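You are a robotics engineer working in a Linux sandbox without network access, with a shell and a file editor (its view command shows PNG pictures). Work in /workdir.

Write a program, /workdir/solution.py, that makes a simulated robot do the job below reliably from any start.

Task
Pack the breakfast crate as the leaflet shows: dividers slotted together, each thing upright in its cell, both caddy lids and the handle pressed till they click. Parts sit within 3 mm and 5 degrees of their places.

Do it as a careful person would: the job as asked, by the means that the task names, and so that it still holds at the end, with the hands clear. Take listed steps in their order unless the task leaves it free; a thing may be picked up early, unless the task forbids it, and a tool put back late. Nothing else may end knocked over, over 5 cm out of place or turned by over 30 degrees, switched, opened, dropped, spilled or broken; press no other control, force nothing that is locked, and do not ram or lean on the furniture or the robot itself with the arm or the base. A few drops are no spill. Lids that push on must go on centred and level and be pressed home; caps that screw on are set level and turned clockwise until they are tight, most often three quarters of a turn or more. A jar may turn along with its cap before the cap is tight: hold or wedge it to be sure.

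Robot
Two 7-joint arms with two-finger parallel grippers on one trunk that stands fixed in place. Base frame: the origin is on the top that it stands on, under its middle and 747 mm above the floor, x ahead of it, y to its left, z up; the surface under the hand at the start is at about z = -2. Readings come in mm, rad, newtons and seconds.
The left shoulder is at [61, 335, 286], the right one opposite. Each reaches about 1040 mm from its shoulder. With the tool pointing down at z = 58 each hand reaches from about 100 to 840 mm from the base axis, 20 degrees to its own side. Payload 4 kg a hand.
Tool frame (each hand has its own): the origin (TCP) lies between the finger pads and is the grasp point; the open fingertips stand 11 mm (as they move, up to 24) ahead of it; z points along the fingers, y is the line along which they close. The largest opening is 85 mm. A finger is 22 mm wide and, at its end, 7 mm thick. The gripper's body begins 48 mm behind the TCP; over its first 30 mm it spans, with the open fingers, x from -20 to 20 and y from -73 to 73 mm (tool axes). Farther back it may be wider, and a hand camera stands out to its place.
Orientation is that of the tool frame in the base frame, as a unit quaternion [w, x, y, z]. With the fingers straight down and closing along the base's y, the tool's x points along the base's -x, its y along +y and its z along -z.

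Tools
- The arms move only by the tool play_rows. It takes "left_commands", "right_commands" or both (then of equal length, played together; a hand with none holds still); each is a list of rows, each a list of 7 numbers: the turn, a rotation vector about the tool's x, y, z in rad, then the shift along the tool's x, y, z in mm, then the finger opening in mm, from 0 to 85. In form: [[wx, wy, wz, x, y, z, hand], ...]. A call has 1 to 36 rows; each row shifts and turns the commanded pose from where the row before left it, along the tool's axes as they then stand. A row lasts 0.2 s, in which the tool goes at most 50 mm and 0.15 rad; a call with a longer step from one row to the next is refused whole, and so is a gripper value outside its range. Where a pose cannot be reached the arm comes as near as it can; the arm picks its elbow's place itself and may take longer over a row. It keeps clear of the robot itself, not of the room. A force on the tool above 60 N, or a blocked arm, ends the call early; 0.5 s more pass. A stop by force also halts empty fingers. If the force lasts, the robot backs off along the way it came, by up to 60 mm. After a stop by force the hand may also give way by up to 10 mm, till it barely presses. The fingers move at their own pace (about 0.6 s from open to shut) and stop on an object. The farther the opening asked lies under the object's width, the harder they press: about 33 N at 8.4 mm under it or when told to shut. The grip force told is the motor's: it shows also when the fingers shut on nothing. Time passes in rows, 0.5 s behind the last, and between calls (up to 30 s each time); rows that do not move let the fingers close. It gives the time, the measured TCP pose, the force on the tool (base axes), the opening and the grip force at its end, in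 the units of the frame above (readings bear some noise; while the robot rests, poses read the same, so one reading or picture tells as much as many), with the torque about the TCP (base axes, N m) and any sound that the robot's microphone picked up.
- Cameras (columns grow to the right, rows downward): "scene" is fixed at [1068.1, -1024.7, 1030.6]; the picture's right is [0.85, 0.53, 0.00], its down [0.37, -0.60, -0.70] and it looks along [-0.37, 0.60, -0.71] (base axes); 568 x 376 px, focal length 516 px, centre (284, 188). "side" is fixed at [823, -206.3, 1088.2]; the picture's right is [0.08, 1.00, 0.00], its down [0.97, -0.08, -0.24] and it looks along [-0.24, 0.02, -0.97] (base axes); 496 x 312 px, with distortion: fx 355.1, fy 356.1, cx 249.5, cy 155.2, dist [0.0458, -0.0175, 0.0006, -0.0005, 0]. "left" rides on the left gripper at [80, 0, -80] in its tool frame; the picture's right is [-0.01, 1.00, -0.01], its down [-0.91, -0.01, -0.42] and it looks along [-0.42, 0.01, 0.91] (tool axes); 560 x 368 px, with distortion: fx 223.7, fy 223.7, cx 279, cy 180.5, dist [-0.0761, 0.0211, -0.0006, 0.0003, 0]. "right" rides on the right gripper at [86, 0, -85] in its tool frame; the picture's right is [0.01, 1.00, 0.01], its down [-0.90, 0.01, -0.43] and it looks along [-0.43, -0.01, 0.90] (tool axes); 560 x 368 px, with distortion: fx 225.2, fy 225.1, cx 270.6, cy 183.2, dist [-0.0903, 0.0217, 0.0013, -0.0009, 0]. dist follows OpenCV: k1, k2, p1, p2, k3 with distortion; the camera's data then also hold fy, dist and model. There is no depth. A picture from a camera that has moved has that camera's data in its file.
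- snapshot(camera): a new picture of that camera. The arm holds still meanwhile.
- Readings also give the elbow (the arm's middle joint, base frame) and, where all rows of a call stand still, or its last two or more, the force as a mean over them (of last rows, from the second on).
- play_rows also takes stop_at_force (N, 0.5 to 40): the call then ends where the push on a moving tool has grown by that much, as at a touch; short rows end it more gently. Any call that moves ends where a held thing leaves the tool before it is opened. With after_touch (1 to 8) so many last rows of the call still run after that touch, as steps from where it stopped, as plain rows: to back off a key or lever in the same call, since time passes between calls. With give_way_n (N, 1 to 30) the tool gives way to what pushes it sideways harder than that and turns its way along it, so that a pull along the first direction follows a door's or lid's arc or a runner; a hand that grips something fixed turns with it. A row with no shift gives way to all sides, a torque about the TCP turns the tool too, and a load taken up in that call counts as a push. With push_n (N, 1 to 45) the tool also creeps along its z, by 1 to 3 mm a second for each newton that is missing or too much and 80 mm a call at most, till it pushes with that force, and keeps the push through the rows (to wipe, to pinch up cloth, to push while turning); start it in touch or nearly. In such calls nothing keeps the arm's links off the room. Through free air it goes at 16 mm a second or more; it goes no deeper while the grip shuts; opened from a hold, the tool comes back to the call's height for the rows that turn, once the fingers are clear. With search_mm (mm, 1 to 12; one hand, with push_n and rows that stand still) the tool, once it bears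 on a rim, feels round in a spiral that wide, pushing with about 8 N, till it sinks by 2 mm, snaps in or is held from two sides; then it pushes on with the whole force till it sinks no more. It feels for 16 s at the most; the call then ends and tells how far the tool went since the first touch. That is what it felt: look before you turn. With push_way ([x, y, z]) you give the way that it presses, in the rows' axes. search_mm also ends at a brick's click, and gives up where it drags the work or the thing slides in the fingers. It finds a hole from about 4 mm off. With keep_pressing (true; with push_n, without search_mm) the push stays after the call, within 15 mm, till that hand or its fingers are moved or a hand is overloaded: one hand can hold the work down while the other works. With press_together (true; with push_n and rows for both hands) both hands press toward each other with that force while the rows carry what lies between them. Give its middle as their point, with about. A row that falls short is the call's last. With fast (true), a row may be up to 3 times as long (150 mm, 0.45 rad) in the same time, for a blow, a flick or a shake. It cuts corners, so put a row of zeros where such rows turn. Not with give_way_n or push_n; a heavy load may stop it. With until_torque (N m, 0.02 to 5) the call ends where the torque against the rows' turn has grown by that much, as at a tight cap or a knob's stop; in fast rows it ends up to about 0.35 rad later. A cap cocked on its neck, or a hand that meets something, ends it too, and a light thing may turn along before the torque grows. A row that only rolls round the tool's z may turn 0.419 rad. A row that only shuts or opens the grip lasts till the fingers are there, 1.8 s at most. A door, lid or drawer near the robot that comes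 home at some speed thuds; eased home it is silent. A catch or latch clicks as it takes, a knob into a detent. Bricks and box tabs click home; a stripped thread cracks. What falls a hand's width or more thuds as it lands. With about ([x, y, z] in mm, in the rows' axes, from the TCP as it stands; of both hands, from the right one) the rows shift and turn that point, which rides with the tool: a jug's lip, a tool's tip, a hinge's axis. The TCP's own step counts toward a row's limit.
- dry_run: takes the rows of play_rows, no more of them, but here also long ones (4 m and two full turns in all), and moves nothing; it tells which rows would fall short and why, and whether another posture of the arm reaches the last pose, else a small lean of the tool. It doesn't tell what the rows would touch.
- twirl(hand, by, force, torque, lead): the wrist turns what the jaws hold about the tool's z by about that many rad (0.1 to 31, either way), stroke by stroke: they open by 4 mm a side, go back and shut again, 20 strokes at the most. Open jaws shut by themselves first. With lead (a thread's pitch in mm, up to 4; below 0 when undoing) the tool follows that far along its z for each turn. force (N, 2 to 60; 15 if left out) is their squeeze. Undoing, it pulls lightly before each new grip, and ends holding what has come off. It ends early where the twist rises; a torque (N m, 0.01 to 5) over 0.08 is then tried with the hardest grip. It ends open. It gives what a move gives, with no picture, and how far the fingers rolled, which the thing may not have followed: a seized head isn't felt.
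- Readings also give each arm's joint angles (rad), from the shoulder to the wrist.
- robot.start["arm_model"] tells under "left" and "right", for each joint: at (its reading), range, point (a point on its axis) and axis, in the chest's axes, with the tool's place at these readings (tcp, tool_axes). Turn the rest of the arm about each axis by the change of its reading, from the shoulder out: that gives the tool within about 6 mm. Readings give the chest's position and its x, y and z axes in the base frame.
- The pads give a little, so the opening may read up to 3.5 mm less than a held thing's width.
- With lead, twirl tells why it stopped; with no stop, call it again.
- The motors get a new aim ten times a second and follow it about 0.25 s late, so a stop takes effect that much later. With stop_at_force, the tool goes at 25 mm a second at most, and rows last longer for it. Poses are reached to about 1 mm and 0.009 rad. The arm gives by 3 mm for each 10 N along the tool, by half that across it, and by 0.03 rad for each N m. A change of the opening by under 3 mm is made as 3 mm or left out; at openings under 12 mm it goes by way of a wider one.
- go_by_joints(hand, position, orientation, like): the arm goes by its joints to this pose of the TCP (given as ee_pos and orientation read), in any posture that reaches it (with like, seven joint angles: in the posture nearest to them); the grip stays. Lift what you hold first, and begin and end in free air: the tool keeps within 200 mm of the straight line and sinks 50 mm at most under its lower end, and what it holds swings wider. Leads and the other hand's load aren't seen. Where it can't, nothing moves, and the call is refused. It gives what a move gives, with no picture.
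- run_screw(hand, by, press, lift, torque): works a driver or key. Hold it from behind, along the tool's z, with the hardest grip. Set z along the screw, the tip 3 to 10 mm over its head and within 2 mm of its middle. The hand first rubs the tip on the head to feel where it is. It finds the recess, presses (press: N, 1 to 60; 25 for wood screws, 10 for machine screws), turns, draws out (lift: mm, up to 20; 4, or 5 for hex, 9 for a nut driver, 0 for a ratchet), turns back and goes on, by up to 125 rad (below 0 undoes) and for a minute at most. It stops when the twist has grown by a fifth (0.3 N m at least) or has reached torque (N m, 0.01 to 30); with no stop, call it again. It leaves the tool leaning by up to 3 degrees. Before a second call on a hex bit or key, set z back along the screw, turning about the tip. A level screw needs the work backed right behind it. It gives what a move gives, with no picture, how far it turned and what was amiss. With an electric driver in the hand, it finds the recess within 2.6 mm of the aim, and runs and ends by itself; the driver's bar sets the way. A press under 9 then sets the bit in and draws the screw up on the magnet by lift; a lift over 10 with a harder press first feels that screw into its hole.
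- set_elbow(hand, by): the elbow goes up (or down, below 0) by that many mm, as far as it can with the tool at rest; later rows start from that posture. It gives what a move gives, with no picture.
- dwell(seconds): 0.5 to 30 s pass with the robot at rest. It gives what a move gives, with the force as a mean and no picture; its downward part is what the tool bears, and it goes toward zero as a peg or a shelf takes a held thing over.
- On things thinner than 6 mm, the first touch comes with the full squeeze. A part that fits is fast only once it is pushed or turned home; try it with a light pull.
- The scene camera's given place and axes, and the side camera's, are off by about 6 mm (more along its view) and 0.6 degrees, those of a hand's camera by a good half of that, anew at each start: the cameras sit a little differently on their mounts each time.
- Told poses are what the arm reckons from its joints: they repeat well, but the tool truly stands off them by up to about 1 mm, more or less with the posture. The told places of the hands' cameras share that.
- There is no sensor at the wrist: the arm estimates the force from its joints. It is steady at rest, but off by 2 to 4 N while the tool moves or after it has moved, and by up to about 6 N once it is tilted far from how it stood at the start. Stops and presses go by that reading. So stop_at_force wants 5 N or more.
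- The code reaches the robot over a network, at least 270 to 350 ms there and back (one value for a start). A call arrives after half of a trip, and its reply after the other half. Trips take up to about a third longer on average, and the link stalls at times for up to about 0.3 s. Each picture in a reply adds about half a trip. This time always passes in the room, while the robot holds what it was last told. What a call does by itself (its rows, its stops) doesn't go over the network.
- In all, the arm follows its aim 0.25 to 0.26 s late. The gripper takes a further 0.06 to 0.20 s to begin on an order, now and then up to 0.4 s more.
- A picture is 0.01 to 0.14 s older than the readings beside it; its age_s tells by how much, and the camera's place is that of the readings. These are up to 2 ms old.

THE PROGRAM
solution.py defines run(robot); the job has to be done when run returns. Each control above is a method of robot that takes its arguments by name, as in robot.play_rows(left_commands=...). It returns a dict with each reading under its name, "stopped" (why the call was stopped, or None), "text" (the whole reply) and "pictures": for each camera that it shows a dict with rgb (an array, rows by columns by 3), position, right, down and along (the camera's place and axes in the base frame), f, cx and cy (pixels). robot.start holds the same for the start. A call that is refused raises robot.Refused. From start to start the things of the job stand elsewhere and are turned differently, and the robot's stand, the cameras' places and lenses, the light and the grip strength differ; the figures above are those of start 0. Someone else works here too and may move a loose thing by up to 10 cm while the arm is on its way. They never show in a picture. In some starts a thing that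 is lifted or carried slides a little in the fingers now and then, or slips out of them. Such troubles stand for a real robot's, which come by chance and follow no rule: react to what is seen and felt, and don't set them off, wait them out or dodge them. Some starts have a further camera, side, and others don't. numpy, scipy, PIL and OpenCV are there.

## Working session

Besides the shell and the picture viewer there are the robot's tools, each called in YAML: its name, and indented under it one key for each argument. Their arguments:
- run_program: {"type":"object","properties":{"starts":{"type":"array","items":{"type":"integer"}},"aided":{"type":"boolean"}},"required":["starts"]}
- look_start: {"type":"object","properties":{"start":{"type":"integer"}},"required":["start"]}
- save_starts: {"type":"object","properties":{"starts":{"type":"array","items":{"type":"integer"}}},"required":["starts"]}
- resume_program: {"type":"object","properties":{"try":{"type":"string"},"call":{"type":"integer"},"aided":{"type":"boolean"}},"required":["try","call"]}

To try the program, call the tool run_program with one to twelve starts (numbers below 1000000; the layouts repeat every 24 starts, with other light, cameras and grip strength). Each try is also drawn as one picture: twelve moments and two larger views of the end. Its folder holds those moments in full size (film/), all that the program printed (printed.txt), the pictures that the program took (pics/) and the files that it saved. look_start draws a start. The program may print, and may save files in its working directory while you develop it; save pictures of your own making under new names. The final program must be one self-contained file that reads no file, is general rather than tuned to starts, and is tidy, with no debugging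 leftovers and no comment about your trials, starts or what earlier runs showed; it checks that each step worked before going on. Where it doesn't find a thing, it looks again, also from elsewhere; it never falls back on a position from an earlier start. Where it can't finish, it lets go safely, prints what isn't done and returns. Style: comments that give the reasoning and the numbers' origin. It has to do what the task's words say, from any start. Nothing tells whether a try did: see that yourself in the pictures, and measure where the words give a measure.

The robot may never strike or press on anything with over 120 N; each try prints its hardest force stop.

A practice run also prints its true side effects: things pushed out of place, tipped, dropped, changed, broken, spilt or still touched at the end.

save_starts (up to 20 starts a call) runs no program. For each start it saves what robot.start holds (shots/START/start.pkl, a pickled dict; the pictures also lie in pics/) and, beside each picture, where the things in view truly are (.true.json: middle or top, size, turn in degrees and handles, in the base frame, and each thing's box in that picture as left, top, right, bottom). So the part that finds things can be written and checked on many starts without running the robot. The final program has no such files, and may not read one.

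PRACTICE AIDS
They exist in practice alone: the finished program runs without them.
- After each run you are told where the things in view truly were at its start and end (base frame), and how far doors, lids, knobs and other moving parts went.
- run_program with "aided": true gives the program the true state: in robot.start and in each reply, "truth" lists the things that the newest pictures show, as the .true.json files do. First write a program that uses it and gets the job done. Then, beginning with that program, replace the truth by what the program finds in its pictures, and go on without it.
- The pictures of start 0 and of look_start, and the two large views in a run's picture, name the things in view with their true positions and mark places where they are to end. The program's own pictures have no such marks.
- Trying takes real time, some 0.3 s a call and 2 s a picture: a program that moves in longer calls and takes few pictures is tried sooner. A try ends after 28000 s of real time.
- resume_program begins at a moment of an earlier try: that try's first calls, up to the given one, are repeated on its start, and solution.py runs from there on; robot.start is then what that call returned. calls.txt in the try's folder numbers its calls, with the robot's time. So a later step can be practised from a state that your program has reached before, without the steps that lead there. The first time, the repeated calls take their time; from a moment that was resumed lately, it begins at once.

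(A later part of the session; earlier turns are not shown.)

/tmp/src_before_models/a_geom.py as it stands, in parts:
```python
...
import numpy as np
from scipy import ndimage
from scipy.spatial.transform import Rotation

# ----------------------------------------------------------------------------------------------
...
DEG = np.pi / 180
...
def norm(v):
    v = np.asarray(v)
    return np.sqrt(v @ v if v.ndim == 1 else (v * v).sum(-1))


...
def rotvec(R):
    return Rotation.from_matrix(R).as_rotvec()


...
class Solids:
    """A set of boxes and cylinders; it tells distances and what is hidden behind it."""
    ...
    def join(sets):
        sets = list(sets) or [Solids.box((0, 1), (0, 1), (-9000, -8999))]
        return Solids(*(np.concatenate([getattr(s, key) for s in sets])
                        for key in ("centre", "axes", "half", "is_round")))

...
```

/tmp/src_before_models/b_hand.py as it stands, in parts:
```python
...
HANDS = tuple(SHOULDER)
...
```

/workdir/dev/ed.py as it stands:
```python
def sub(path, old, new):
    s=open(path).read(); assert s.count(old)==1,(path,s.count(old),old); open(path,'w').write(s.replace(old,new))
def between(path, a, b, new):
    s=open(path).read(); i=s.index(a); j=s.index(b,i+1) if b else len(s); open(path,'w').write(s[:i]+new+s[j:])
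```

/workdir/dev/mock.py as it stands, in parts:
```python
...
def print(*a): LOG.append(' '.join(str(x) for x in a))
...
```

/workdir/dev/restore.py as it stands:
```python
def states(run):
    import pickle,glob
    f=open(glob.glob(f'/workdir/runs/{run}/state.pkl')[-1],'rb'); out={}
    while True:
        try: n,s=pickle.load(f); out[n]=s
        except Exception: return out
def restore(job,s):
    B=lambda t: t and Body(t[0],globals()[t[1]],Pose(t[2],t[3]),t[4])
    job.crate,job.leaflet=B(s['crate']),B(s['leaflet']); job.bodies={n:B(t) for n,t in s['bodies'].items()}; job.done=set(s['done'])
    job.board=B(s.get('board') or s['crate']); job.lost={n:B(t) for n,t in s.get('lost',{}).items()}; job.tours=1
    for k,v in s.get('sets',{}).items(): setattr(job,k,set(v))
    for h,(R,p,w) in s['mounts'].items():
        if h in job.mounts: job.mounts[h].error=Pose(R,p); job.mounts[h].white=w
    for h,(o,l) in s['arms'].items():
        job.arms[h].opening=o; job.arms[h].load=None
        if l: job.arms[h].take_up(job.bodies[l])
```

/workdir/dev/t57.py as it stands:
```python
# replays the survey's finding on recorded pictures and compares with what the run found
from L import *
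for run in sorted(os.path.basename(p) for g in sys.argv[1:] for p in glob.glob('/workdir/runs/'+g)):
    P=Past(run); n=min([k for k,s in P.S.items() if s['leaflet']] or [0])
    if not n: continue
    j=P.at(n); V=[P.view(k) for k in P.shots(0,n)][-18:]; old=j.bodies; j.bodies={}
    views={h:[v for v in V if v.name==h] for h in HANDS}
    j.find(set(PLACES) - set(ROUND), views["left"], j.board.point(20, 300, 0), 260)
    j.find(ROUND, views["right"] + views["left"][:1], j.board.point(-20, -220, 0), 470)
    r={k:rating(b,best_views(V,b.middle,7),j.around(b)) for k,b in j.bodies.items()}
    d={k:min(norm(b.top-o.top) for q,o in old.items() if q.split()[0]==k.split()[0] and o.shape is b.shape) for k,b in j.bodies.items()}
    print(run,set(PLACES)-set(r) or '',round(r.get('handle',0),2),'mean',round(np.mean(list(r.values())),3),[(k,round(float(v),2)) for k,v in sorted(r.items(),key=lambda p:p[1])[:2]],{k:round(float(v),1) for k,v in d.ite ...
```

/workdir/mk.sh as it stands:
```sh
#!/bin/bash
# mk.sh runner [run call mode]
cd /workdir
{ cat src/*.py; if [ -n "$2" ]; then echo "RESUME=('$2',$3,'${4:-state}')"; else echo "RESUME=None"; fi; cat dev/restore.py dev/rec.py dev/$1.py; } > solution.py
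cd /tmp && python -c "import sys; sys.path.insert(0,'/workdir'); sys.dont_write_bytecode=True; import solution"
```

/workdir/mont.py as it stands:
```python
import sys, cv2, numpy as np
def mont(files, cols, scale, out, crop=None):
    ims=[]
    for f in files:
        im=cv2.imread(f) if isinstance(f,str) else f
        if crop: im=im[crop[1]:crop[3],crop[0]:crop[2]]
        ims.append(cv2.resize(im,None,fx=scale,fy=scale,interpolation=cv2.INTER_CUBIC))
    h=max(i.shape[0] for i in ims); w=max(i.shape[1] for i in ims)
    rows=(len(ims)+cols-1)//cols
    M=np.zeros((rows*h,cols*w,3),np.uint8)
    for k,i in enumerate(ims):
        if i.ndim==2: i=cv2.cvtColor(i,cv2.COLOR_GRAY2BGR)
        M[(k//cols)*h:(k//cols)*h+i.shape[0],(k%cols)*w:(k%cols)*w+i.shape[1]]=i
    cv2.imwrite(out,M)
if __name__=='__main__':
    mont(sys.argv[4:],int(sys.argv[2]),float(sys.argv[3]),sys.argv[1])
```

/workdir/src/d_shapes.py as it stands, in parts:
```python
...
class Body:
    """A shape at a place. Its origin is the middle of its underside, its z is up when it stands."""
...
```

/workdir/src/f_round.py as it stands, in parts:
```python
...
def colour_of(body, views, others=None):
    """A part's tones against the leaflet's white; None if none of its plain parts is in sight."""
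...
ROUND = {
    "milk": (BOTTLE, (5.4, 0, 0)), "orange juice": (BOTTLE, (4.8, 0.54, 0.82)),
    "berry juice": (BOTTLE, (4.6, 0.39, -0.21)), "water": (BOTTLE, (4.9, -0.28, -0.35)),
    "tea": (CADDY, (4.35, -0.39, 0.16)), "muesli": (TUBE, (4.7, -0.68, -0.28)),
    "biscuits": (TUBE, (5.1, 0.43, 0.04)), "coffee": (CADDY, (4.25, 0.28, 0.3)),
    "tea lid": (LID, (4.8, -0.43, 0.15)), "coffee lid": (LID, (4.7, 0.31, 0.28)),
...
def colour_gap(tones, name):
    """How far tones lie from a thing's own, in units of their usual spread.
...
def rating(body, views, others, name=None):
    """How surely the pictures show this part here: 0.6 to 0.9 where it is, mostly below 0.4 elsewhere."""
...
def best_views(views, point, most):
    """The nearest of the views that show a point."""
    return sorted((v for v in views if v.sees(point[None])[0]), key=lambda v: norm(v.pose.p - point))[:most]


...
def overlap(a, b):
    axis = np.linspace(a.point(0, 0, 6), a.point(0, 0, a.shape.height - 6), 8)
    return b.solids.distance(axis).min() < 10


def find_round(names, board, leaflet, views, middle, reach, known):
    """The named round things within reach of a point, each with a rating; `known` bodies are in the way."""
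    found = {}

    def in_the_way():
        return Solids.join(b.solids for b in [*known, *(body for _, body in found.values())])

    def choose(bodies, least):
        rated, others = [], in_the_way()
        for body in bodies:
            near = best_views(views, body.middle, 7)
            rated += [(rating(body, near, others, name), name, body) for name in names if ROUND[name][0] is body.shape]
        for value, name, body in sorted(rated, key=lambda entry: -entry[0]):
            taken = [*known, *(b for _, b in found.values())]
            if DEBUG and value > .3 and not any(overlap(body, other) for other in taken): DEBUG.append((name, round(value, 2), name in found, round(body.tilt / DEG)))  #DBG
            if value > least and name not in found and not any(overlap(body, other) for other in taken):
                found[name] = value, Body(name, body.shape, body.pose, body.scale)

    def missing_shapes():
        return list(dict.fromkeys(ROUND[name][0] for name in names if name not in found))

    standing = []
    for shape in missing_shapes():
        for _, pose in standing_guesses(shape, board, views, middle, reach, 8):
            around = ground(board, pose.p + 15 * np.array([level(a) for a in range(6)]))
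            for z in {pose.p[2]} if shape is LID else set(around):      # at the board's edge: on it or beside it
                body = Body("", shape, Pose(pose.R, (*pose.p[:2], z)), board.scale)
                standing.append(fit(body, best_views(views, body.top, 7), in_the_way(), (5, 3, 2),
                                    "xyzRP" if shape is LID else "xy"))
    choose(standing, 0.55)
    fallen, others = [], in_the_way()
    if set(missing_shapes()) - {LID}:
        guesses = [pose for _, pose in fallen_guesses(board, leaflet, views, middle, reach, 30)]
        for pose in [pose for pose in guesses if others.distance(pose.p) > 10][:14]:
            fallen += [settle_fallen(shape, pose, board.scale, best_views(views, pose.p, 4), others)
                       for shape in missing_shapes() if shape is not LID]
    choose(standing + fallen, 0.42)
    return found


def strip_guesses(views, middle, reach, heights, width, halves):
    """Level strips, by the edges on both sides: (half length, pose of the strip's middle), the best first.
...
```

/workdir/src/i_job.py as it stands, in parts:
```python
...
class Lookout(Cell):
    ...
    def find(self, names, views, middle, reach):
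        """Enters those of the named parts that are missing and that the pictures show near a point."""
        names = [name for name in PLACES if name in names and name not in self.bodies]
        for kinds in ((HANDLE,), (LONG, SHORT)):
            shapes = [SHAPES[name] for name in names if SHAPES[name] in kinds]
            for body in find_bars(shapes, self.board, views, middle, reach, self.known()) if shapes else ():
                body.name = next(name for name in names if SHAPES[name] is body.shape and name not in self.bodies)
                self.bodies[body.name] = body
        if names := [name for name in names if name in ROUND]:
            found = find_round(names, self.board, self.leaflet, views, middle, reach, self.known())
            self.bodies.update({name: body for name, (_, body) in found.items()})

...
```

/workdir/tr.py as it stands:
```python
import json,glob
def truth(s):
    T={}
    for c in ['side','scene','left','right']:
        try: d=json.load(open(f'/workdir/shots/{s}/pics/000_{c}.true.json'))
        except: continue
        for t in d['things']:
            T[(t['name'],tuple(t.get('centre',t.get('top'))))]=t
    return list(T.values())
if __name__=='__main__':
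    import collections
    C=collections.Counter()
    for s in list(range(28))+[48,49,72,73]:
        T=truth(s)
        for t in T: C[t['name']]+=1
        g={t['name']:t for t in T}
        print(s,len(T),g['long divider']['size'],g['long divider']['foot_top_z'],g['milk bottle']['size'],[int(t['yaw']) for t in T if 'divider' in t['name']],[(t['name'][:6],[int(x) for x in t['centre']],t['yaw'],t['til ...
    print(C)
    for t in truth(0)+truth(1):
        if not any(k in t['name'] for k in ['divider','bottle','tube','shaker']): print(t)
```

```bash
cd /workdir && PYTHONPATH=dev python - <<'E'
from ed import *
between('src/f_round.py','def find_round(','    standing = []\n','''def find_round(names, board, leaflet, views, middle, reach, known):
    """Those of the named round things that are within reach of a point; `known` bodies are in the way."""
    found = {}

    def in_the_way(but=None):
        return Solids.join(body.solids for body in [*known, *found.values()] if body is not but)

    def choose(bodies, least):
        rated, others = [], in_the_way()
        for body in bodies:
            near = best_views(views, body.middle, 7)
            rated += [(rating(body, near, others, name), name, body) for name in names if ROUND[name][0] is body.shape]
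        for value, name, body in sorted(rated, key=lambda entry: -entry[0]):
            if value > least and name not in found and not any(overlap(body, b) for b in [*known, *found.values()]):
                found[name] = body

    def missing_shapes():
        return list(dict.fromkeys(ROUND[name][0] for name in names if name not in found))

    def colour_costs(body):
        tones = colour_of(body, best_views(views, body.middle, 7), in_the_way(body))
        return [colour_gap(tones, name) ** 2 if ROUND[name][0] is body.shape else np.inf for name in names]

''')
sub('src/f_round.py','''    choose(standing + fallen, 0.42)
    return found
''','''    choose(standing + fallen, 0.42)
    # Things of one shape differ only in colour: their names are shared out so that the colours suit best in all.
    _, order = linear_sum_assignment(np.reshape([colour_costs(body) for body in found.values()], (-1, len(names))))
    return [Body(names[k], body.shape, body.pose, body.scale) for k, body in zip(order, found.values())]
''')
sub('src/a_geom.py','from scipy import ndimage\n','from scipy import ndimage\nfrom scipy.optimize import linear_sum_assignment\n')
sub('src/i_job.py','{name: body for name, (_, body) in found.items()}','{body.name: body for body in found}')
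E
cd dev && (OMP_NUM_THREADS=1 timeout 550 python t57.py '018*' > /tmp/a.txt 2>&1 &  OMP_NUM_THREADS=1 timeout 550 python t57.py '017*' > /tmp/b.txt 2>&1; wait); cat /tmp/a.txt /tmp/b.txt
```

```text
018_start115  0.87 mean 0.81 [('berry juice', 0.66), ('long divider 2', 0.7)] {}
018_start120  0.85 mean 0.84 [('berry juice', 0.68), ('honey', 0.76)] {}
Traceback (most recent call last):
  File "/workdir/dev/t57.py", line 11, in <module>
    d={k:min(norm(b.top-o.top) for q,o in old.items() if q.split()[0]==k.split()[0] and o.shape is b.shape) for k,b in j.bodies.items()}
         ~~~^^^^^^^^^^^^^^^^^^^^^^^^^^^^^^^^^^^^^^^^^^^^^^^^^^^^^^^^^^^^^^^^^^^^^^^^^^^^^^^^^^^^^^^^^^^^^^^
ValueError: min() iterable argument is empty
017_start111  0.89 mean 0.809 [('berry juice', 0.6), ('long divider 2', 0.72)] {}
017_start112  0.77 mean 0.78 [('biscuits', 0.62), ('tea', 0.68)] {}
017_start113  0.87 mean 0.781 [('tea', 0.62), ('berry juice', 0.69)] {}
017_start114  0.83 mean 0.82 [('long divider 2', 0.7), ('short divider 3', 0.78)] {}
017_start116  0.89 mean 0.816 [('pepper', 0.72), ('tea', 0.73)] {}
017_start117  0.86 mean 0.813 [('jam', 0.69), ('long divider 2', 0.72)] {}
017_start118  0.87 mean 0.825 [('biscuits', 0.62), ('tea', 0.7)] {}
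017_start119  0.9 mean 0.778 [('orange juice', 0.6), ('coffee', 0.67)] {}
```

```bash
cd /workdir && PYTHONPATH=dev python - <<'E'
from ed import *
sub('dev/t57.py',"d={k:min(norm(b.top-o.top) for q,o in old.items() if q.split()[0]==k.split()[0] and o.shape is b.shape)","d={k:min([99]+[norm(b.top-o.top) for q,o in old.items() if q.split()[0]==k.split()[0] and o.shape is b.shape])")
E
cd dev && (OMP_NUM_THREADS=1 timeout 550 python t57.py '018_start12[1-6]' > /tmp/a.txt 2>&1 &  OMP_NUM_THREADS=1 timeout 550 python mock.py - '018_start120' > /tmp/b.txt 2>&1; wait); cat /tmp/a.txt; tail -5 /tmp/b.txt | cut -c1-200; cd .. && ./mk.sh run1
```

```text
018_start121  0.82 mean 0.777 [('tea', 0.49), ('salt', 0.67)] {'tea': 99.0}
018_start122  0.86 mean 0.818 [('orange juice', 0.72), ('berry juice', 0.73)] {}
018_start123  0.84 mean 0.822 [('pepper', 0.67), ('long divider 2', 0.71)] {}
018_start124  0.88 mean 0.846 [('berry juice', 0.73), ('pepper', 0.78)] {}
018_start125  0.79 mean 0.787 [('tea lid', 0.66), ('pepper', 0.68)] {}
018_start126  0.85 mean 0.817 [('long divider 2', 0.72), ('pepper', 0.74)] {}
== 018_start120 calls 1 clock 1053 cpu 0 undone []
   noway 0 meets 0 setdown 0
```

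run_program:
  starts: [127,128,129,130,131,132,133,134]

```text
start 127: the program ran to its end; ended at 1270 s after 754 calls; force stops 0; side effects: none; picture: runs/019_start127/film.png
truly, at the start (base frame, mm): long divider middle [608.0, 254.0, 28.0], turned -10.0 degrees; long divider middle [614.0, 288.0, 28.0], turned -10.0 degrees; short divider middle [577.0, 137.0, 28.0], turned -6.0 degrees; short divider middle [600.0, 174.0, 28.0], turned -10.0 degrees; short divider middle [612.0, 203.0, 28.0], turned -8.0 degrees; milk bottle middle [653.0, -294.0, 63.0], turned 18.0 degrees; orange juice bottle middle [347.0, -404.0, 63.0], turned -144.0 degrees; berry juice bottle middle [412.0, -403.0, 63.0], turned 180.0 degrees; water bottle middle [356.0, -199.0, 54.0], turned 88.0 degrees; tea caddy middle [507.0, -424.0, 45.0], turned 108.0 degrees; muesli tube middle [287.0, -217.0, 19.0], turned 86.0 degrees; biscuit tube middle [439.0, -254.0, 52.0], turned 15.0 degrees; coffee caddy middle [543.0, -293.0, 45.0], turned -54.0 degrees; jam jar middle [703.0, -75.0, 38.0], turned 70.0 degrees; salt shaker middle [330.0, -47.0, 17.0], turned -95.0 degrees; pepper shaker middle [592.0, -446.0, 42.0], turned -41.0 degrees
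truly, at the end (base frame, mm): long divider middle [501.0, -25.0, 34.0], turned -100.0 degrees; long divider middle [561.0, -35.0, 34.0], turned -100.0 degrees; short divider middle [520.0, -89.0, 34.0], turned -10.0 degrees; short divider middle [542.0, 29.0, 34.0], turned -10.0 degrees; short divider middle [531.0, -31.0, 34.0], turned -10.0 degrees; milk bottle middle [456.0, -108.0, 69.0], turned -32.0 degrees; orange juice bottle middle [466.0, -50.0, 69.0], turned -173.0 degrees; berry juice bottle middle [476.0, 11.0, 69.0], turned 144.0 degrees; water bottle middle [487.0, 69.0, 69.0], turned 8.0 degrees; tea caddy middle [516.0, -119.0, 50.0], turned 79.0 degrees; muesli tube middle [526.0, -59.0, 58.0], turned -169.0 degrees; biscuit tube middle [536.0, 0.0, 58.0], turned -53.0 degrees; coffee caddy middle [546.0, 60.0, 50.0], turned -113.0 degrees; jam jar middle [574.0, -131.0, 44.0], turned -180.0 degrees; salt shaker middle [585.0, -70.0, 48.0], turned 99.0 degrees; pepper shaker middle [596.0, -12.0, 48.0], turned -69.0 degrees
undone []

start 128: the program ran to its end; ended at 1221 s after 795 calls; force stops 0; side effects: none; picture: runs/019_start128/film.png
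truly, at the start (base frame, mm): long divider middle [546.0, 320.0, 21.0], turned 3.0 degrees; long divider middle [544.0, 354.0, 21.0], turned 3.0 degrees; short divider middle [529.0, 211.0, 21.0], turned 19.0 degrees; short divider middle [550.0, 253.0, 21.0], turned 3.0 degrees; short divider middle [547.0, 273.0, 21.0], turned 4.0 degrees; milk bottle middle [527.0, -380.0, 46.0], turned 162.0 degrees; orange juice bottle middle [692.0, -191.0, 54.0], turned 137.0 degrees; berry juice bottle middle [374.0, -159.0, 11.0], turned -74.0 degrees; water bottle middle [477.0, -228.0, 54.0], turned 92.0 degrees; tea caddy middle [696.0, -381.0, 28.0], turned -84.0 degrees; muesli tube middle [617.0, -317.0, 44.0], turned -80.0 degrees; biscuit tube middle [610.0, -139.0, 44.0], turned 90.0 degrees; coffee caddy middle [510.0, -134.0, 37.0], turned -113.0 degrees; jam jar middle [676.0, -281.0, 31.0], turned 174.0 degrees; salt shaker middle [460.0, -286.0, 34.0], turned 132.0 degrees; pepper shaker middle [528.0, -297.0, 34.0], turned -66.0 degrees
truly, at the end (base frame, mm): long divider middle [503.0, 39.0, 26.0], turned 93.0 degrees; long divider middle [561.0, 42.0, 26.0], turned -87.0 degrees; short divider middle [534.0, -17.0, 26.0], turned 3.0 degrees; short divider middle [529.0, 99.0, 26.0], turned 3.0 degrees; short divider middle [531.0, 41.0, 26.0], turned 3.0 degrees; milk bottle middle [479.0, -50.0, 60.0], turned 125.0 degrees; orange juice bottle middle [476.0, 9.0, 60.0], turned 90.0 degrees; berry juice bottle middle [472.0, 66.0, 60.0], turned -18.0 degrees; water bottle middle [466.0, 118.0, 60.0], turned 43.0 degrees; tea caddy middle [537.0, -45.0, 42.0], turned -119.0 degrees; muesli tube middle [534.0, 12.0, 49.0], turned -117.0 degrees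; biscuit tube middle [530.0, 70.0, 49.0], turned 36.0 degrees; coffee caddy middle [528.0, 127.0, 42.0], turned -32.0 degrees; jam jar middle [594.0, -42.0, 36.0], turned 136.0 degrees; salt shaker middle [591.0, 15.0, 40.0], turned 107.0 degrees; pepper shaker middle [589.0, 73.0, 40.0], turned -93.0 degrees
undone ['water', 'handle']

start 129: the program ran to its end; ended at 464 s after 254 calls; force stops 0; side effects: none; picture: runs/019_start129/film.png
truly, at the start (base frame, mm): long divider middle [538.0, 265.0, 25.0], turned -7.0 degrees; long divider middle [542.0, 300.0, 25.0], turned -7.0 degrees; short divider middle [515.0, 142.0, 25.0], turned -4.0 degrees; short divider middle [530.0, 197.0, 25.0], turned -7.0 degrees; short divider middle [534.0, 231.0, 25.0], turned -7.0 degrees; milk bottle middle [356.0, -491.0, 15.0], turned 172.0 degrees; orange juice bottle middle [346.0, -340.0, 59.0], turned 46.0 degrees; berry juice bottle middle [325.0, -80.0, 50.0], turned 20.0 degrees; water bottle middle [622.0, -82.0, 59.0], turned -11.0 degrees; tea caddy middle [417.0, -340.0, 41.0], turned -72.0 degrees; muesli tube middle [451.0, -186.0, 48.0], turned 171.0 degrees; biscuit tube middle [612.0, -161.0, 48.0], turned -152.0 degrees; coffee caddy middle [531.0, -191.0, 41.0], turned 100.0 degrees; jam jar middle [498.0, -417.0, 35.0], turned 61.0 degrees; salt shaker middle [600.0, -415.0, 38.0], turned 69.0 degrees; pepper shaker middle [512.0, -302.0, 38.0], turned 117.0 degrees
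truly, at the end (base frame, mm): long divider middle [358.0, 504.0, 16.0], turned 29.0 degrees; long divider middle [542.0, 300.0, 25.0], turned -7.0 degrees; short divider middle [515.0, 142.0, 25.0], turned -4.0 degrees; short divider middle [530.0, 197.0, 25.0], turned -7.0 degrees; short divider middle [534.0, 231.0, 25.0], turned -7.0 degrees; milk bottle middle [356.0, -491.0, 15.0], turned 172.0 degrees; orange juice bottle middle [346.0, -340.0, 59.0], turned 46.0 degrees; berry juice bottle middle [325.0, -80.0, 50.0], turned 20.0 degrees; water bottle middle [622.0, -82.0, 59.0], turned -11.0 degrees; tea caddy middle [417.0, -340.0, 41.0], turned -72.0 degrees; muesli tube middle [451.0, -186.0, 48.0], turned 171.0 degrees; biscuit tube middle [612.0, -161.0, 48.0], turned -152.0 degrees; coffee caddy middle [531.0, -191.0, 41.0], turned 100.0 degrees; jam jar middle [498.0, -417.0, 35.0], turned 61.0 degrees; salt shaker middle [600.0, -415.0, 38.0], turned 69.0 degrees; pepper shaker middle [512.0, -302.0, 38.0], turned 117.0 degrees
undone ['long divider 1', 'long divider 2', 'short divider 1', 'short divider 2']

start 130: the program ran to its end; ended at 1313 s after 794 calls; force stops 0; side effects: none; picture: runs/019_start130/film.png
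truly, at the start (base frame, mm): long divider middle [471.0, 439.0, 27.0], turned 8.0 degrees; long divider middle [466.0, 473.0, 27.0], turned 8.0 degrees; short divider middle [470.0, 325.0, 27.0], turned 13.0 degrees; short divider middle [480.0, 369.0, 27.0], turned 8.0 degrees; short divider middle [475.0, 404.0, 27.0], turned 8.0 degrees; milk bottle middle [315.0, -52.0, 45.0], turned 92.0 degrees; orange juice bottle middle [591.0, -172.0, 62.0], turned 180.0 degrees; berry juice bottle middle [299.0, 45.0, 45.0], turned 108.0 degrees; water bottle middle [622.0, 164.0, 62.0], turned -12.0 degrees; tea caddy middle [663.0, -85.0, 43.0], turned -53.0 degrees; muesli tube middle [490.0, -262.0, 51.0], turned -118.0 degrees; biscuit tube middle [537.0, -198.0, 51.0], turned 4.0 degrees; coffee caddy middle [537.0, -103.0, 43.0], turned -135.0 degrees; jam jar middle [595.0, -313.0, 17.0], turned -173.0 degrees; salt shaker middle [474.0, -37.0, 41.0], turned -25.0 degrees; pepper shaker middle [721.0, -266.0, 32.0], turned 169.0 degrees
truly, at the end (base frame, mm): long divider middle [451.0, 140.0, 33.0], turned -83.0 degrees; long divider middle [512.0, 148.0, 33.0], turned -83.0 degrees; short divider middle [474.0, 205.0, 33.0], turned 7.0 degrees; short divider middle [481.0, 144.0, 33.0], turned 7.0 degrees; short divider middle [489.0, 84.0, 33.0], turned 7.0 degrees; milk bottle middle [433.0, 47.0, 68.0], turned -52.0 degrees; orange juice bottle middle [425.0, 106.0, 68.0], turned 137.0 degrees; berry juice bottle middle [416.0, 167.0, 68.0], turned 140.0 degrees; water bottle middle [409.0, 228.0, 68.0], turned 45.0 degrees; tea caddy middle [493.0, 54.0, 49.0], turned -115.0 degrees; muesli tube middle [484.0, 114.0, 56.0], turned -170.0 degrees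; biscuit tube middle [478.0, 175.0, 56.0], turned 121.0 degrees; coffee caddy middle [470.0, 235.0, 49.0], turned -148.0 degrees; jam jar middle [553.0, 61.0, 43.0], turned -98.0 degrees; salt shaker middle [545.0, 121.0, 47.0], turned 61.0 degrees; pepper shaker middle [537.0, 182.0, 47.0], turned 176.0 degrees
undone []

start 131: the program ran to its end; ended at 1076 s after 667 calls; force stops 0; side effects: none; picture: runs/019_start131/film.png
truly, at the start (base frame, mm): long divider middle [551.0, 271.0, 26.0], turned -4.0 degrees; long divider middle [557.0, 318.0, 26.0], turned -2.0 degrees; short divider middle [551.0, 181.0, 26.0], turned -2.0 degrees; short divider middle [553.0, 215.0, 26.0], turned -2.0 degrees; short divider middle [554.0, 250.0, 26.0], turned -2.0 degrees; milk bottle middle [380.0, -435.0, 52.0], turned 173.0 degrees; orange juice bottle middle [484.0, -264.0, 60.0], turned -76.0 degrees; berry juice bottle middle [406.0, -263.0, 60.0], turned -67.0 degrees; water bottle middle [650.0, -233.0, 60.0], turned -106.0 degrees; tea caddy middle [588.0, -193.0, 42.0], turned 55.0 degrees; muesli tube middle [658.0, -115.0, 49.0], turned 38.0 degrees; biscuit tube middle [404.0, -208.0, 49.0], turned 178.0 degrees; coffee caddy middle [431.0, -317.0, 42.0], turned -82.0 degrees; jam jar middle [619.0, -440.0, 28.0], turned 33.0 degrees; salt shaker middle [478.0, -176.0, 40.0], turned -154.0 degrees; pepper shaker middle [671.0, -365.0, 40.0], turned -93.0 degrees
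truly, at the end (base frame, mm): long divider middle [485.0, 1.0, 32.0], turned -92.0 degrees; long divider middle [544.0, -1.0, 32.0], turned -92.0 degrees; short divider middle [517.0, 60.0, 32.0], turned -2.0 degrees; short divider middle [512.0, -59.0, 32.0], turned -3.0 degrees; short divider middle [515.0, 1.0, 32.0], turned -3.0 degrees; milk bottle middle [451.0, -87.0, 66.0], turned 151.0 degrees; orange juice bottle middle [454.0, -27.0, 66.0], turned -128.0 degrees; berry juice bottle middle [456.0, 33.0, 66.0], turned -150.0 degrees; water bottle middle [459.0, 91.0, 66.0], turned -158.0 degrees; tea caddy middle [510.0, -89.0, 48.0], turned 3.0 degrees; muesli tube middle [513.0, -29.0, 55.0], turned -25.0 degrees; biscuit tube middle [515.0, 30.0, 55.0], turned 116.0 degrees; coffee caddy middle [518.0, 90.0, 48.0], turned -123.0 degrees; jam jar middle [569.0, -91.0, 42.0], turned 10.0 degrees; salt shaker middle [572.0, -31.0, 46.0], turned 154.0 degrees; pepper shaker middle [575.0, 28.0, 46.0], turned -125.0 degrees
undone []

start 132: the program ran to its end; ended at 1369 s after 816 calls; force stops 0; side effects: none; picture: runs/019_start132/film.png
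truly, at the start (base frame, mm): long divider middle [751.0, 254.0, 27.0], turned -41.0 degrees; long divider middle [767.0, 272.0, 27.0], turned -43.0 degrees; short divider middle [665.0, 155.0, 27.0], turned -43.0 degrees; short divider middle [690.0, 182.0, 27.0], turned -43.0 degrees; short divider middle [714.0, 208.0, 27.0], turned -43.0 degrees; milk bottle middle [381.0, -200.0, 63.0], turned -23.0 degrees; orange juice bottle middle [280.0, -184.0, 63.0], turned -70.0 degrees; berry juice bottle middle [388.0, 173.0, 17.0], turned 30.0 degrees; water bottle middle [179.0, -199.0, 63.0], turned 102.0 degrees; tea caddy middle [237.0, -357.0, 17.0], turned 125.0 degrees; muesli tube middle [171.0, -29.0, 17.0], turned -121.0 degrees; biscuit tube middle [422.0, -122.0, 51.0], turned 137.0 degrees; coffee caddy middle [327.0, 92.0, 17.0], turned -141.0 degrees; jam jar middle [458.0, -220.0, 37.0], turned 89.0 degrees; salt shaker middle [70.0, -154.0, 16.0], turned -130.0 degrees; pepper shaker middle [335.0, -361.0, 41.0], turned -64.0 degrees
truly, at the end (base frame, mm): long divider middle [491.0, 57.0, 33.0], turned -134.0 degrees; long divider middle [536.0, 15.0, 33.0], turned -133.0 degrees; short divider middle [471.0, -9.0, 33.0], turned -44.0 degrees; short divider middle [514.0, 36.0, 33.0], turned -43.0 degrees; short divider middle [557.0, 81.0, 33.0], turned -43.0 degrees; milk bottle middle [404.0, 11.0, 69.0], turned 43.0 degrees; orange juice bottle middle [447.0, 55.0, 69.0], turned -5.0 degrees; berry juice bottle middle [489.0, 101.0, 69.0], turned -37.0 degrees; water bottle middle [532.0, 146.0, 69.0], turned 169.0 degrees; tea caddy middle [450.0, -31.0, 50.0], turned 90.0 degrees; muesli tube middle [492.0, 14.0, 57.0], turned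 3.0 degrees; biscuit tube middle [535.0, 59.0, 57.0], turned -157.0 degrees; coffee caddy middle [578.0, 103.0, 50.0], turned 93.0 degrees; jam jar middle [495.0, -73.0, 43.0], turned 166.0 degrees; salt shaker middle [537.0, -29.0, 47.0], turned 49.0 degrees; pepper shaker middle [579.0, 16.0, 47.0], turned -147.0 degrees
undone []

start 133: the program ran to its end; ended at 1318 s after 804 calls; force stops 0; side effects: none; picture: runs/019_start133/film.png
truly, at the start (base frame, mm): long divider middle [522.0, 328.0, 25.0], turned -6.0 degrees; long divider middle [526.0, 363.0, 25.0], turned -6.0 degrees; short divider middle [511.0, 223.0, 25.0], turned -6.0 degrees; short divider middle [515.0, 258.0, 25.0], turned -6.0 degrees; short divider middle [519.0, 293.0, 25.0], turned -6.0 degrees; milk bottle middle [213.0, -285.0, 15.0], turned -92.0 degrees; orange juice bottle middle [606.0, 11.0, 60.0], turned 110.0 degrees; berry juice bottle middle [330.0, -348.0, 60.0], turned 76.0 degrees; water bottle middle [314.0, -224.0, 60.0], turned 20.0 degrees; tea caddy middle [517.0, -359.0, 42.0], turned 47.0 degrees; muesli tube middle [393.0, -197.0, 49.0], turned 1.0 degrees; biscuit tube middle [499.0, -223.0, 49.0], turned -122.0 degrees; coffee caddy middle [273.0, -74.0, 35.0], turned 131.0 degrees; jam jar middle [586.0, -273.0, 35.0], turned 161.0 degrees; salt shaker middle [309.0, 89.0, 15.0], turned -95.0 degrees; pepper shaker middle [577.0, -366.0, 39.0], turned 60.0 degrees
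truly, at the end (base frame, mm): long divider middle [434.0, 42.0, 31.0], turned -95.0 degrees; long divider middle [494.0, 36.0, 31.0], turned -95.0 degrees; short divider middle [470.0, 99.0, 31.0], turned -5.0 degrees; short divider middle [459.0, -22.0, 31.0], turned -5.0 degrees; short divider middle [465.0, 39.0, 31.0], turned -5.0 degrees; milk bottle middle [395.0, -47.0, 66.0], turned 69.0 degrees; orange juice bottle middle [401.0, 13.0, 66.0], turned 179.0 degrees; berry juice bottle middle [407.0, 74.0, 66.0], turned 32.0 degrees; water bottle middle [412.0, 136.0, 66.0], turned -56.0 degrees; tea caddy middle [455.0, -51.0, 47.0], turned 1.0 degrees; muesli tube middle [461.0, 9.0, 55.0], turned -74.0 degrees; biscuit tube middle [467.0, 70.0, 55.0], turned 173.0 degrees; coffee caddy middle [473.0, 129.0, 47.0], turned -160.0 degrees; jam jar middle [516.0, -56.0, 41.0], turned 116.0 degrees; salt shaker middle [522.0, 4.0, 45.0], turned 35.0 degrees; pepper shaker middle [528.0, 64.0, 45.0], turned 15.0 degrees
undone []

start 134: the program ran to its end; ended at 1107 s after 689 calls; force stops 0; side effects: none; picture: runs/019_start134/film.png
truly, at the start (base frame, mm): long divider middle [520.0, 310.0, 26.0], turned 7.0 degrees; long divider middle [508.0, 358.0, 26.0], turned 7.0 degrees; short divider middle [525.0, 223.0, 26.0], turned 7.0 degrees; short divider middle [521.0, 256.0, 26.0], turned 7.0 degrees; short divider middle [523.0, 280.0, 26.0], turned 9.0 degrees; milk bottle middle [454.0, -235.0, 60.0], turned -61.0 degrees; orange juice bottle middle [663.0, -304.0, 60.0], turned 167.0 degrees; berry juice bottle middle [562.0, -148.0, 60.0], turned -90.0 degrees; water bottle middle [371.0, -354.0, 17.0], turned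 99.0 degrees; tea caddy middle [633.0, -383.0, 34.0], turned 65.0 degrees; muesli tube middle [403.0, -147.0, 41.0], turned -173.0 degrees; biscuit tube middle [717.0, -374.0, 41.0], turned -38.0 degrees; coffee caddy middle [391.0, -64.0, 34.0], turned 105.0 degrees; jam jar middle [611.0, -203.0, 36.0], turned -137.0 degrees; salt shaker middle [446.0, -147.0, 40.0], turned 118.0 degrees; pepper shaker middle [550.0, -291.0, 40.0], turned -79.0 degrees
truly, at the end (base frame, mm): long divider middle [492.0, 32.0, 32.0], turned -83.0 degrees; long divider middle [550.0, 40.0, 32.0], turned -83.0 degrees; short divider middle [529.0, -23.0, 32.0], turned 7.0 degrees; short divider middle [514.0, 95.0, 32.0], turned 8.0 degrees; short divider middle [522.0, 36.0, 32.0], turned 7.0 degrees; milk bottle middle [474.0, -58.0, 66.0], turned -103.0 degrees; orange juice bottle middle [466.0, -1.0, 66.0], turned 134.0 degrees; berry juice bottle middle [458.0, 58.0, 66.0], turned -132.0 degrees; water bottle middle [450.0, 116.0, 66.0], turned 76.0 degrees; tea caddy middle [532.0, -51.0, 48.0], turned 24.0 degrees; muesli tube middle [525.0, 6.0, 55.0], turned 144.0 degrees; biscuit tube middle [517.0, 65.0, 55.0], turned -120.0 degrees; coffee caddy middle [510.0, 124.0, 48.0], turned 22.0 degrees; jam jar middle [591.0, -43.0, 42.0], turned 180.0 degrees; salt shaker middle [583.0, 14.0, 46.0], turned 66.0 degrees; pepper shaker middle [575.0, 73.0, 46.0], turned -101.0 degrees
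undone []
```

```bash
cd /workdir && cut -c1-220 runs/019_start129/log.txt | head -70
```

```text
60 {'milk': ([-61.0, -427.0], 87), 'coffee lid': ([176.0, -203.0], 17)}
60 long divider 1 85.1
60   merit -12.9 {'handle': -0.4}
60   pick handle left -0.4 room 40.0 45 [  0.   0. 134.] [563. 344. 132.] [ 0.  0. -1.]
63     look [ 0.2 -0.3  0. ] [ 0.92 92.  ] 0.86
63    weak long divider 1 0.45 [  0.48 108.  ]
63    weak short divider 1 0.45 [ 0.51 74.  ]
63    weak long divider 2 0.4 [  0.43 108.  ]
67     grip 16.7 17.9 [-0.1 -0.4  0.3] [1.1 1.2 0.8]
68   set down handle [ 31. 444. 124.]
71       # stopped in row 14 (left hand): touch
71     down [-0.2  1.3  5.8] [ 2.2 -1.1  0.5]
74     aside 0.9
75   pick long divider 1 left -0.4 room 12.7 16 [ 0.  0. 46.] [536. 267.  42.] [ 0.01 -0.   -1.  ]
79     look [ 3.2 -1.5 -0. ] [ 0.92 95.  ] 0.79
83     grip 3.5 4.1 [-0.2  0.4 -0.5] [ 0.5  0.1 -0.7]
90     anchor left [-1.1 -1.2  0. ] [-5.7  0.4  0. ] [0.53 0.52]
90     load [-2.9 -0.  -0.9] 0.3 [[0.83, 33.0], [0.7, 79.0]]  0.93
92     threaded [ 1.2  0.3 28. ] [3.2 1.6 2.2]
93       # stopped in row 10 (left hand): touch
93     down [1.6 0.3 5.6] [0.  1.5 3. ]
95       # stopped in row 3 (left hand): touch
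95     down [1.3 0.6 5.6] [0.  0.4 2.2]
97       # stopped in row 4 (left hand): touch
97     down [1.1 0.1 5.6] [-0.6  1.3  0.3]
100     anchor left [-7.   6.7  0. ] [-7.7  6.8  0. ] [0.08 0.76]
114 long divider 1: the crate isn't where it was
114 long divider 1 213.1
120     anchor left [-1.7  2.1  0. ] [-2.7  2.1  0. ] [0.08 0.75]
134 long divider 1: the crate isn't where it was
134 long divider 1 244.6
140     anchor left [-2.   2.5  0. ] [-2.8  2.5  0. ] [0.08 0.76]
154 long divider 1: the crate isn't where it was
154 long divider 2 275.6
154   set down long divider 1 [  34. -370.   45.]
158    no way left [ 463. -386.   79.] [-0. -0. -1.]
158   set down long divider 1 [  28. -369.   45.]
158    no way left [ 458. -385.   79.] [ 0.  0. -1.]
158   set down long divider 1 [  34. -288.   45.]
158    no way left [ 472. -305.   79.] [-0. -0. -1.]
158   set down long divider 1 [  28. -287.   45.]
158    no way left [ 467. -303.   79.] [ 0.  0. -1.]
158   set down long divider 1 [ 124. -285.   45.]
158    no way left [ 562. -312.   79.] [ 0. -0. -1.]
158   set down long divider 1 [ 123. -290.   45.]
158    no way left [ 561. -317.   79.] [-0.  0. -1.]
158 long divider 2: there is no free spot for it
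158 long divider 2 284.9
158   set down long divider 1 [  34. -370.   45.]
158    no way left [ 463. -386.   79.] [-0. -0. -1.]
158   set down long divider 1 [  28. -369.   45.]
158    no way left [ 458. -385.   79.] [ 0.  0. -1.]
158   set down long divider 1 [  34. -288.   45.]
158    no way left [ 472. -305.   79.] [-0. -0. -1.]
158   set down long divider 1 [  28. -287.   45.]
158    no way left [ 467. -303.   79.] [ 0.  0. -1.]
158   set down long divider 1 [ 124. -285.   45.]
158    no way left [ 562. -312.   79.] [ 0. -0. -1.]
158   set down long divider 1 [ 123. -290.   45.]
158    no way left [ 561. -317.   79.] [-0.  0. -1.]
158 long divider 2: there is no free spot for it
158 long divider 2 284.9
158   set down long divider 1 [  34. -370.   45.]
158    no way left [ 463. -386.   79.] [-0. -0. -1.]
158   set down long divider 1 [  28. -369.   45.]
158    no way left [ 458. -385.   79.] [ 0.  0. -1.]
158   set down long divider 1 [  34. -288.   45.]
158    no way left [ 472. -305.   79.] [-0. -0. -1.]
158   set down long divider 1 [  28. -287.   45.]
158    no way left [ 467. -303.   79.] [ 0.  0. -1.]
```

```bash
cd /workdir && grep -n "water" runs/019_start128/log.txt | cut -c1-200 | head -40
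```

```text
109:310 water 519.4
110:310   pick water right -0.1 room 28.8 46 [  0.   0. 116.] [ 477. -228.  116.] [ 0.  0. -1.]
116:327 water: it slipped out of the fingers
117:327 water 546.4
118:341    searched water [470. 126.  30.] -> False
119:400 water: it isn't in sight
120:400 water 637.8
121:460 water: it isn't in sight
```

```bash
cd /workdir/dev && cat > t60.py <<'E'
from L import *
for run in sorted(os.path.basename(p) for g in sys.argv[1:] for p in glob.glob('/workdir/runs/'+g)):
    try: S=states(run)
    except Exception: continue
    n=min([k for k,s in S.items() if s['leaflet']] or [0])
    if not n: continue
    s=S[n]; print(run,s['crate'][3].round(1),round(s['crate'][4],3),*[np.r_[s['mounts'][h][1],rotvec(s['mounts'][h][0])/DEG].round(1) for h in HANDS])
E
OMP_NUM_THREADS=1 python t60.py '01[789]*'; cat see.py
```

```text
017_start111 [499.9  63.1   1. ] 1.028 [-2.6  2.5 -0.   0.2 -0.1  0.1] [ 1.3  2.2  4.3  0.  -0.1  0. ]
017_start112 [475.7  43.5   7.7] 1.011 [ 1.4 -1.4  2.2 -0.1  0.1  0. ] [-3.1  1.1  1.   0.3  0.3  0.1]
017_start113 [520.4  88.3   5.2] 0.976 [ 0.9  0.6 -4.5  0.2 -0.2  0.2] [ 2.7 -0.7 -5.4 -0.2 -0.3  0. ]
017_start114 [521.   -1.1   3.9] 1.003 [-0.5 -0.8 -7.5  0.2 -0.3 -0.1] [ 5.5  3.1 -1.2  0.2  0.   0.3]
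017_start116 [526.9  24.9   7.5] 1.032 [ 1.3 -1.2 -2.2  0.3  0.4 -0.1] [-0.5 -3.  -3.3 -0.   0.2  0. ]
017_start117 [503.2  55.9   0.5] 1.003 [2.5 4.1 0.2 0.4 0.1 0. ] [ 2.8 -1.5 -0.3 -0.   0.1  0.1]
017_start118 [549.3  24.4   5.4] 1.028 [ 0.4 -1.3  5.5 -0.  -0.4 -0.4] [ 0.  -1.6 10.3 -0.2 -0.1  0.4]
017_start119 [447.5  70.3   0.2] 0.984 [1.  0.  0.9 0.  0.4 0.2] [ 1.9  0.7 -1.3 -0.3 -0.  -0.1]
018_start115 [502.2  77.1   1.2] 0.992 [ 2.  -1.5 -5.4  0.3  0.1  0.1] [  1.4   2.2 -10.5   0.   -0.    0.2]
018_start120 [ 486.6 -120.2    7.3] 0.999 [ 0.4 -2.   4.1  0.   0.6 -0. ] [ 2.   0.9  0.4 -0.  -0.4 -0.1]
018_start121 [520.3 -17.5   0.1] 0.986 [-1.   2.  -4.6 -0.2 -0.5 -0.1] [ 0.9 -0.1 -3.3  0.3  0.2 -0.5]
018_start122 [509.7 -39.6   2.5] 0.976 [ 0.4 -2.   0.5  0.3 -0.1 -0.1] [ 1.2  1.8  3.4  0.2 -0.4  0. ]
018_start123 [496.4 126.1   2.3] 1.02 [ 0.5  0.7 -0.4  0.2  0.6 -0. ] [ 0.6  0.7 -1.4  0.3 -0.1 -0.2]
018_start124 [505.8 114.8   8.7] 1.02 [ 3.   0.8  1.7  0.1  0.4 -0.3] [ 5.3  0.  -3.8  0.1  0.2  0.2]
018_start125 [530.8  80.    1.5] 0.985 [ 4.  -0.1 -2.5  0.1  0.   0.1] [ 1.7  0.8 -3.   0.2  0.1  0.3]
018_start126 [488.6  79.7   1.4] 0.972 [ 1.3  3.4 -6.2  0.4 -0.2 -0.1] [-1.2  0.2  2.2 -0.1  0.1 -0.6]
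019_start127 [524.9 -25.1   7.5] 1.002 [ 5.2  0.5  2.7  0.1 -0.1 -0. ] [-1.8  0.9 -2.8  0.3  0.1  0.1]
019_start128 [530.4  41.1  -0.3] 0.966 [ 0.9 -0.9 -4.8  0.1  0.1  0.1] [ 2.1 -1.3  0.8  0.3 -0.  -0.1]
019_start129 [471.9 -15.   -6.6] 1.026 [-0.1  7.2  0.4  0.5  0.1  0. ] [  2.2   0.5 -10.   -0.1  -0.1  -0.3]
019_start130 [476.3 145.9   5. ] 1.011 [ 4.5 -3.7  0.1  0.2 -0.2  0.2] [ 4.3  0.2 -0.5  0.3 -0.2 -0. ]
019_start131 [510.1   1.9   4.5] 0.988 [ 0.8 -3.6  7.7 -0.2  0.  -0.2] [ 0.2  1.4  2.6  0.   0.2 -0.4]
019_start132 [509.6  41.2   3.7] 1.031 [1.3 0.  3.  0.1 0.  0. ] [ 0.7  2.2 -1.7  0.3 -0.2 -0. ]
019_start133 [458.4  41.2   2.2] 1.012 [ 0.5 -2.2 -5.9  0.3  0.2 -0.1] [ 7.5  2.  -4.5 -0.2  0.1  0.1]
019_start134 [515.6  40.2   4.8] 0.98 [ 0.   1.   0.6  0.3 -0.1 -0. ] [ 3.  -1.1  6.8 -0.2  0.1  0.1]
# usage: see.py run names scale cols n1 n2 ... (names: comma list, 'all' or '-'; 'z' suffix on scale crops round the first name)
from L import *
P=Past(sys.argv[1]); ims=[]; zoom=sys.argv[3].endswith('z'); sc=float(sys.argv[3].rstrip('z'))
N=[n for a in sys.argv[5:] for n in (P.shots(*map(int,a.split('-'))) if '-' in a else [int(a)])]
for n in N:
    m=n
    while m+1<len(P.R) and P.R[m+1][0]=='snapshot': m+=1
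    j=P.at(m); v=P.view(n)
    B=[] if sys.argv[2]=='-' else j.known() if sys.argv[2]=='all' else [j.crate if k=='crate' else j.bodies[k] for k in sys.argv[2].split(',') if k in j.bodies or k=='crate']
    im=overlay(v,B,sc,1.3,lambda b:j.around(b))
    if zoom and B:
        c=np.clip(v.project(B[0].middle)[0]*sc,(300,220),v.size*sc-(300,220)).astype(int); im=im[c[1]-220:c[1]+220,c[0]-300:c[0]+300].copy()
    cv2.putText(im,f'{n} {v.name}',(5,20),0,.6,(0,255,255),2); ims.append(im)
mont(ims,int(sys.argv[4]),1,'/workdir/v/a.png')
```

```bash
cd /workdir && sed -n 104,135p runs/019_start128/log.txt | cut -c1-220; tail -30 runs/019_start128/log.txt | cut -c1-200
```

```text
301     anchor left [-0.7 -0.5  0. ] [ 0.  -0.4  0. ] [0.94 0.9 ]
301     load [-0.8 -0.   0.5] 2.1 [[0.85, 52.0], [0.76, 49.0]]  0.83
303     down [ 0.5  0.1 -0.2] [-1.7  0.7  4.2]
310     anchor left [ 0.3 -0.1  0. ] [1.  0.3 0. ] [0.94 0.92]
310     packed berry juice [-0.3 -0.6  0. ] 0.0 [[0.83, 65.0], [0.85, 56.0]] 0.8
310 water 519.4
310   pick water right -0.1 room 28.8 46 [  0.   0. 116.] [ 477. -228.  116.] [ 0.  0. -1.]
313     look [0.2 0.  0. ] [ 0.83 64.  ] 0.73
318     grip 27.5 28.2 [ 0.3  0.1 -0.5] [0.6 1.1 4. ]
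325     anchor right [0.2 0.9 0. ] [-0.  0.  0.] [0.81 0.89]
325     load [0.  0.  9.1] -1.6 [[0.61, 51.0], [0.81, 52.0]] slid 1.96
327       # stopped in row 10 (right hand): the held thing left the tool; the commanded pose is now the measured one
327 water: it slipped out of the fingers
327 water 546.4
341    searched water [470. 126.  30.] -> False
400 water: it isn't in sight
400 water 637.8
460 water: it isn't in sight
460 tea 720.3
460   pick tea right -0.1 room 32.5 59 [ 0.  0. 74.] [ 697. -381.   65.] [ 0.  0. -1.]
463     look [0.  0.1 0. ] [ 0.76 66.  ] 0.43
463    weak tea 0.43 [ 0.79 66.  ]
467     grip 41.2 41.3 [-0.3 -0.1  0.3] [-0.5  1.5  1.7]
474     anchor right [ 0.2 -0.2  0. ] [-0.7 -0.9  0. ] [0.93 0.81]
474     load [-0.9 -0.   0. ] 2.2 [[0.85, 48.0], [0.68, 47.0]]  0.9
476       # stopped in row 19 (right hand): touch
476     down [ 0.3 -0.1  0.1] [1.5 0.1 1.9]
483     anchor right [-0.1  0.   0. ] [-0.9 -0.7  0. ] [0.9 0.8]
483     packed tea [-1.   0.2  0. ] 0.0 [[0.84, 64.0], [0.63, 43.0]] 0.45
483 muesli 767.1
483   pick muesli right -0.1 room 29.1 60 [ 0.  0. 86.] [ 618. -318.   86.] [ 0.  0. -1.]
486     look [-0.   0.3  0. ] [ 0.86 72.  ] 0.82
747     grip 39.6 39.6 [ 0.   0.7 -0.3] [0.3 1.7 1.4]
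754     anchor right [-0.1 -0.2  0. ] [-0.3 -0.5  0. ] [0.77 0.72]
754     load [-1.2 -0.  -0.2] 1.2 [[0.92, 55.0], [0.81, 59.0]]  0.85
756     down [-0.   0.6 -0.1] [-3.3 -0.4  7.3]
765     anchor left [-0.2 -0.5  0. ] [ 0.2 -0.7  0. ] [0.78 0.88]
765     packed honey [0.3 0.4 0. ] 0.0 [[0.92, 79.0], [0.77, 51.0]] 0.82
781     packed milk [ 0.8 -0.7  0. ] 0.0 [[0.92, 34.0], [0.66, 29.0], [0.89, 56.0], [0.97, 56.0]] 0.84
781     packed orange juice [0.5 0.1 0. ] 0.0 [[0.81, 46.0], [0.78, 58.0], [0.89, 50.0], [0.94, 60.0]] 0.83
781     packed berry juice [-0.1 -0.7  0. ] 0.0 [[0.72, 48.0], [0.78, 58.0], [0.95, 56.0], [0.85, 58.0]] 0.8
781     packed muesli [0.2 0.1 0. ] 0.0 [[0.83, 66.0], [0.88, 53.0], [0.88, 66.0], [0.93, 66.0]] 0.84
781     packed biscuits [-0.3  0.4  0. ] 0.0 [[0.91, 58.0], [0.9, 66.0], [0.94, 70.0], [0.86, 55.0]] 0.87
781     packed tea lid [0.2 0.7 0. ] 0.0 [[0.9, 62.0], [0.46, 11.0], [0.74, 52.0], [0.9, 66.0]] 0.8
781     packed coffee lid [ 0.4 -0.7  0. ] 0.0 [[0.66, 32.0], [0.84, 64.0], [0.9, 57.0], [0.59, 46.0]] 0.75
781     packed jam [-0.4  1.2  0. ] 0.0 [[0.93, 74.0], [0.8, 63.0], [0.77, 63.0], [0.79, 65.0]] 0.8
781     packed salt [0.1 0.  0. ] 0.0 [[0.84, 88.0], [0.86, 81.0], [0.8, 82.0], [0.81, 71.0]] 0.81
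781     packed pepper [ 0.4 -0.2  0. ] 0.0 [[0.76, 82.0], [0.71, 86.0], [0.69, 86.0], [0.73, 72.0]] 0.7
781     packed honey [0.2 0.1 0. ] 0.0 [[0.77, 58.0], [0.95, 66.0], [0.87, 74.0], [0.77, 52.0]] 0.82
793     packed milk [ 0.9 -0.7  0. ] 0.0 [[0.9, 35.0], [0.79, 28.0], [0.88, 55.0], [0.96, 56.0]] 0.86
793     packed orange juice [0.5 0.1 0. ] 0.0 [[0.85, 46.0], [0.82, 58.0], [0.9, 50.0], [0.95, 60.0]] 0.85
793     packed berry juice [-0.1 -0.7  0. ] 0.0 [[0.75, 52.0], [0.76, 60.0], [0.95, 56.0], [0.85, 57.0]] 0.8
793     packed muesli [0.2 0.3 0. ] 0.0 [[0.84, 66.0], [0.85, 55.0], [0.91, 65.0], [0.9, 66.0]] 0.84
793     packed biscuits [-0.4  0.4  0. ] 0.0 [[0.91, 58.0], [0.93, 66.0], [0.89, 70.0], [0.87, 53.0]] 0.87
793     packed tea lid [0.3 0.8 0. ] 0.0 [[0.9, 62.0], [0.53, 11.0], [0.74, 51.0], [0.89, 66.0]] 0.8
793     packed coffee lid [ 0.6 -0.6  0. ] 0.0 [[0.66, 32.0], [0.85, 64.0], [0.88, 57.0], [0.62, 46.0]] 0.76
793     packed jam [-0.5  1.2  0. ] 0.0 [[0.9, 74.0], [0.74, 63.0], [0.8, 63.0], [0.81, 63.0]] 0.8
793     packed salt [0.1 0.1 0. ] 0.0 [[0.86, 88.0], [0.85, 81.0], [0.81, 81.0], [0.81, 71.0]] 0.81
793     packed pepper [ 0.4 -0.3  0. ] 0.0 [[0.74, 82.0], [0.72, 88.0], [0.7, 86.0], [0.74, 72.0]] 0.7
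793     packed honey [0.2 0.1 0. ] 0.0 [[0.76, 58.0], [0.93, 66.0], [0.86, 74.0], [0.73, 51.0]] 0.8
795 CRATE [531.69810202  40.65935144  -0.28337087] 3.160108660065909 0.9655234211736137
795 real 1368.6870183944702 1273.5876462459564
```

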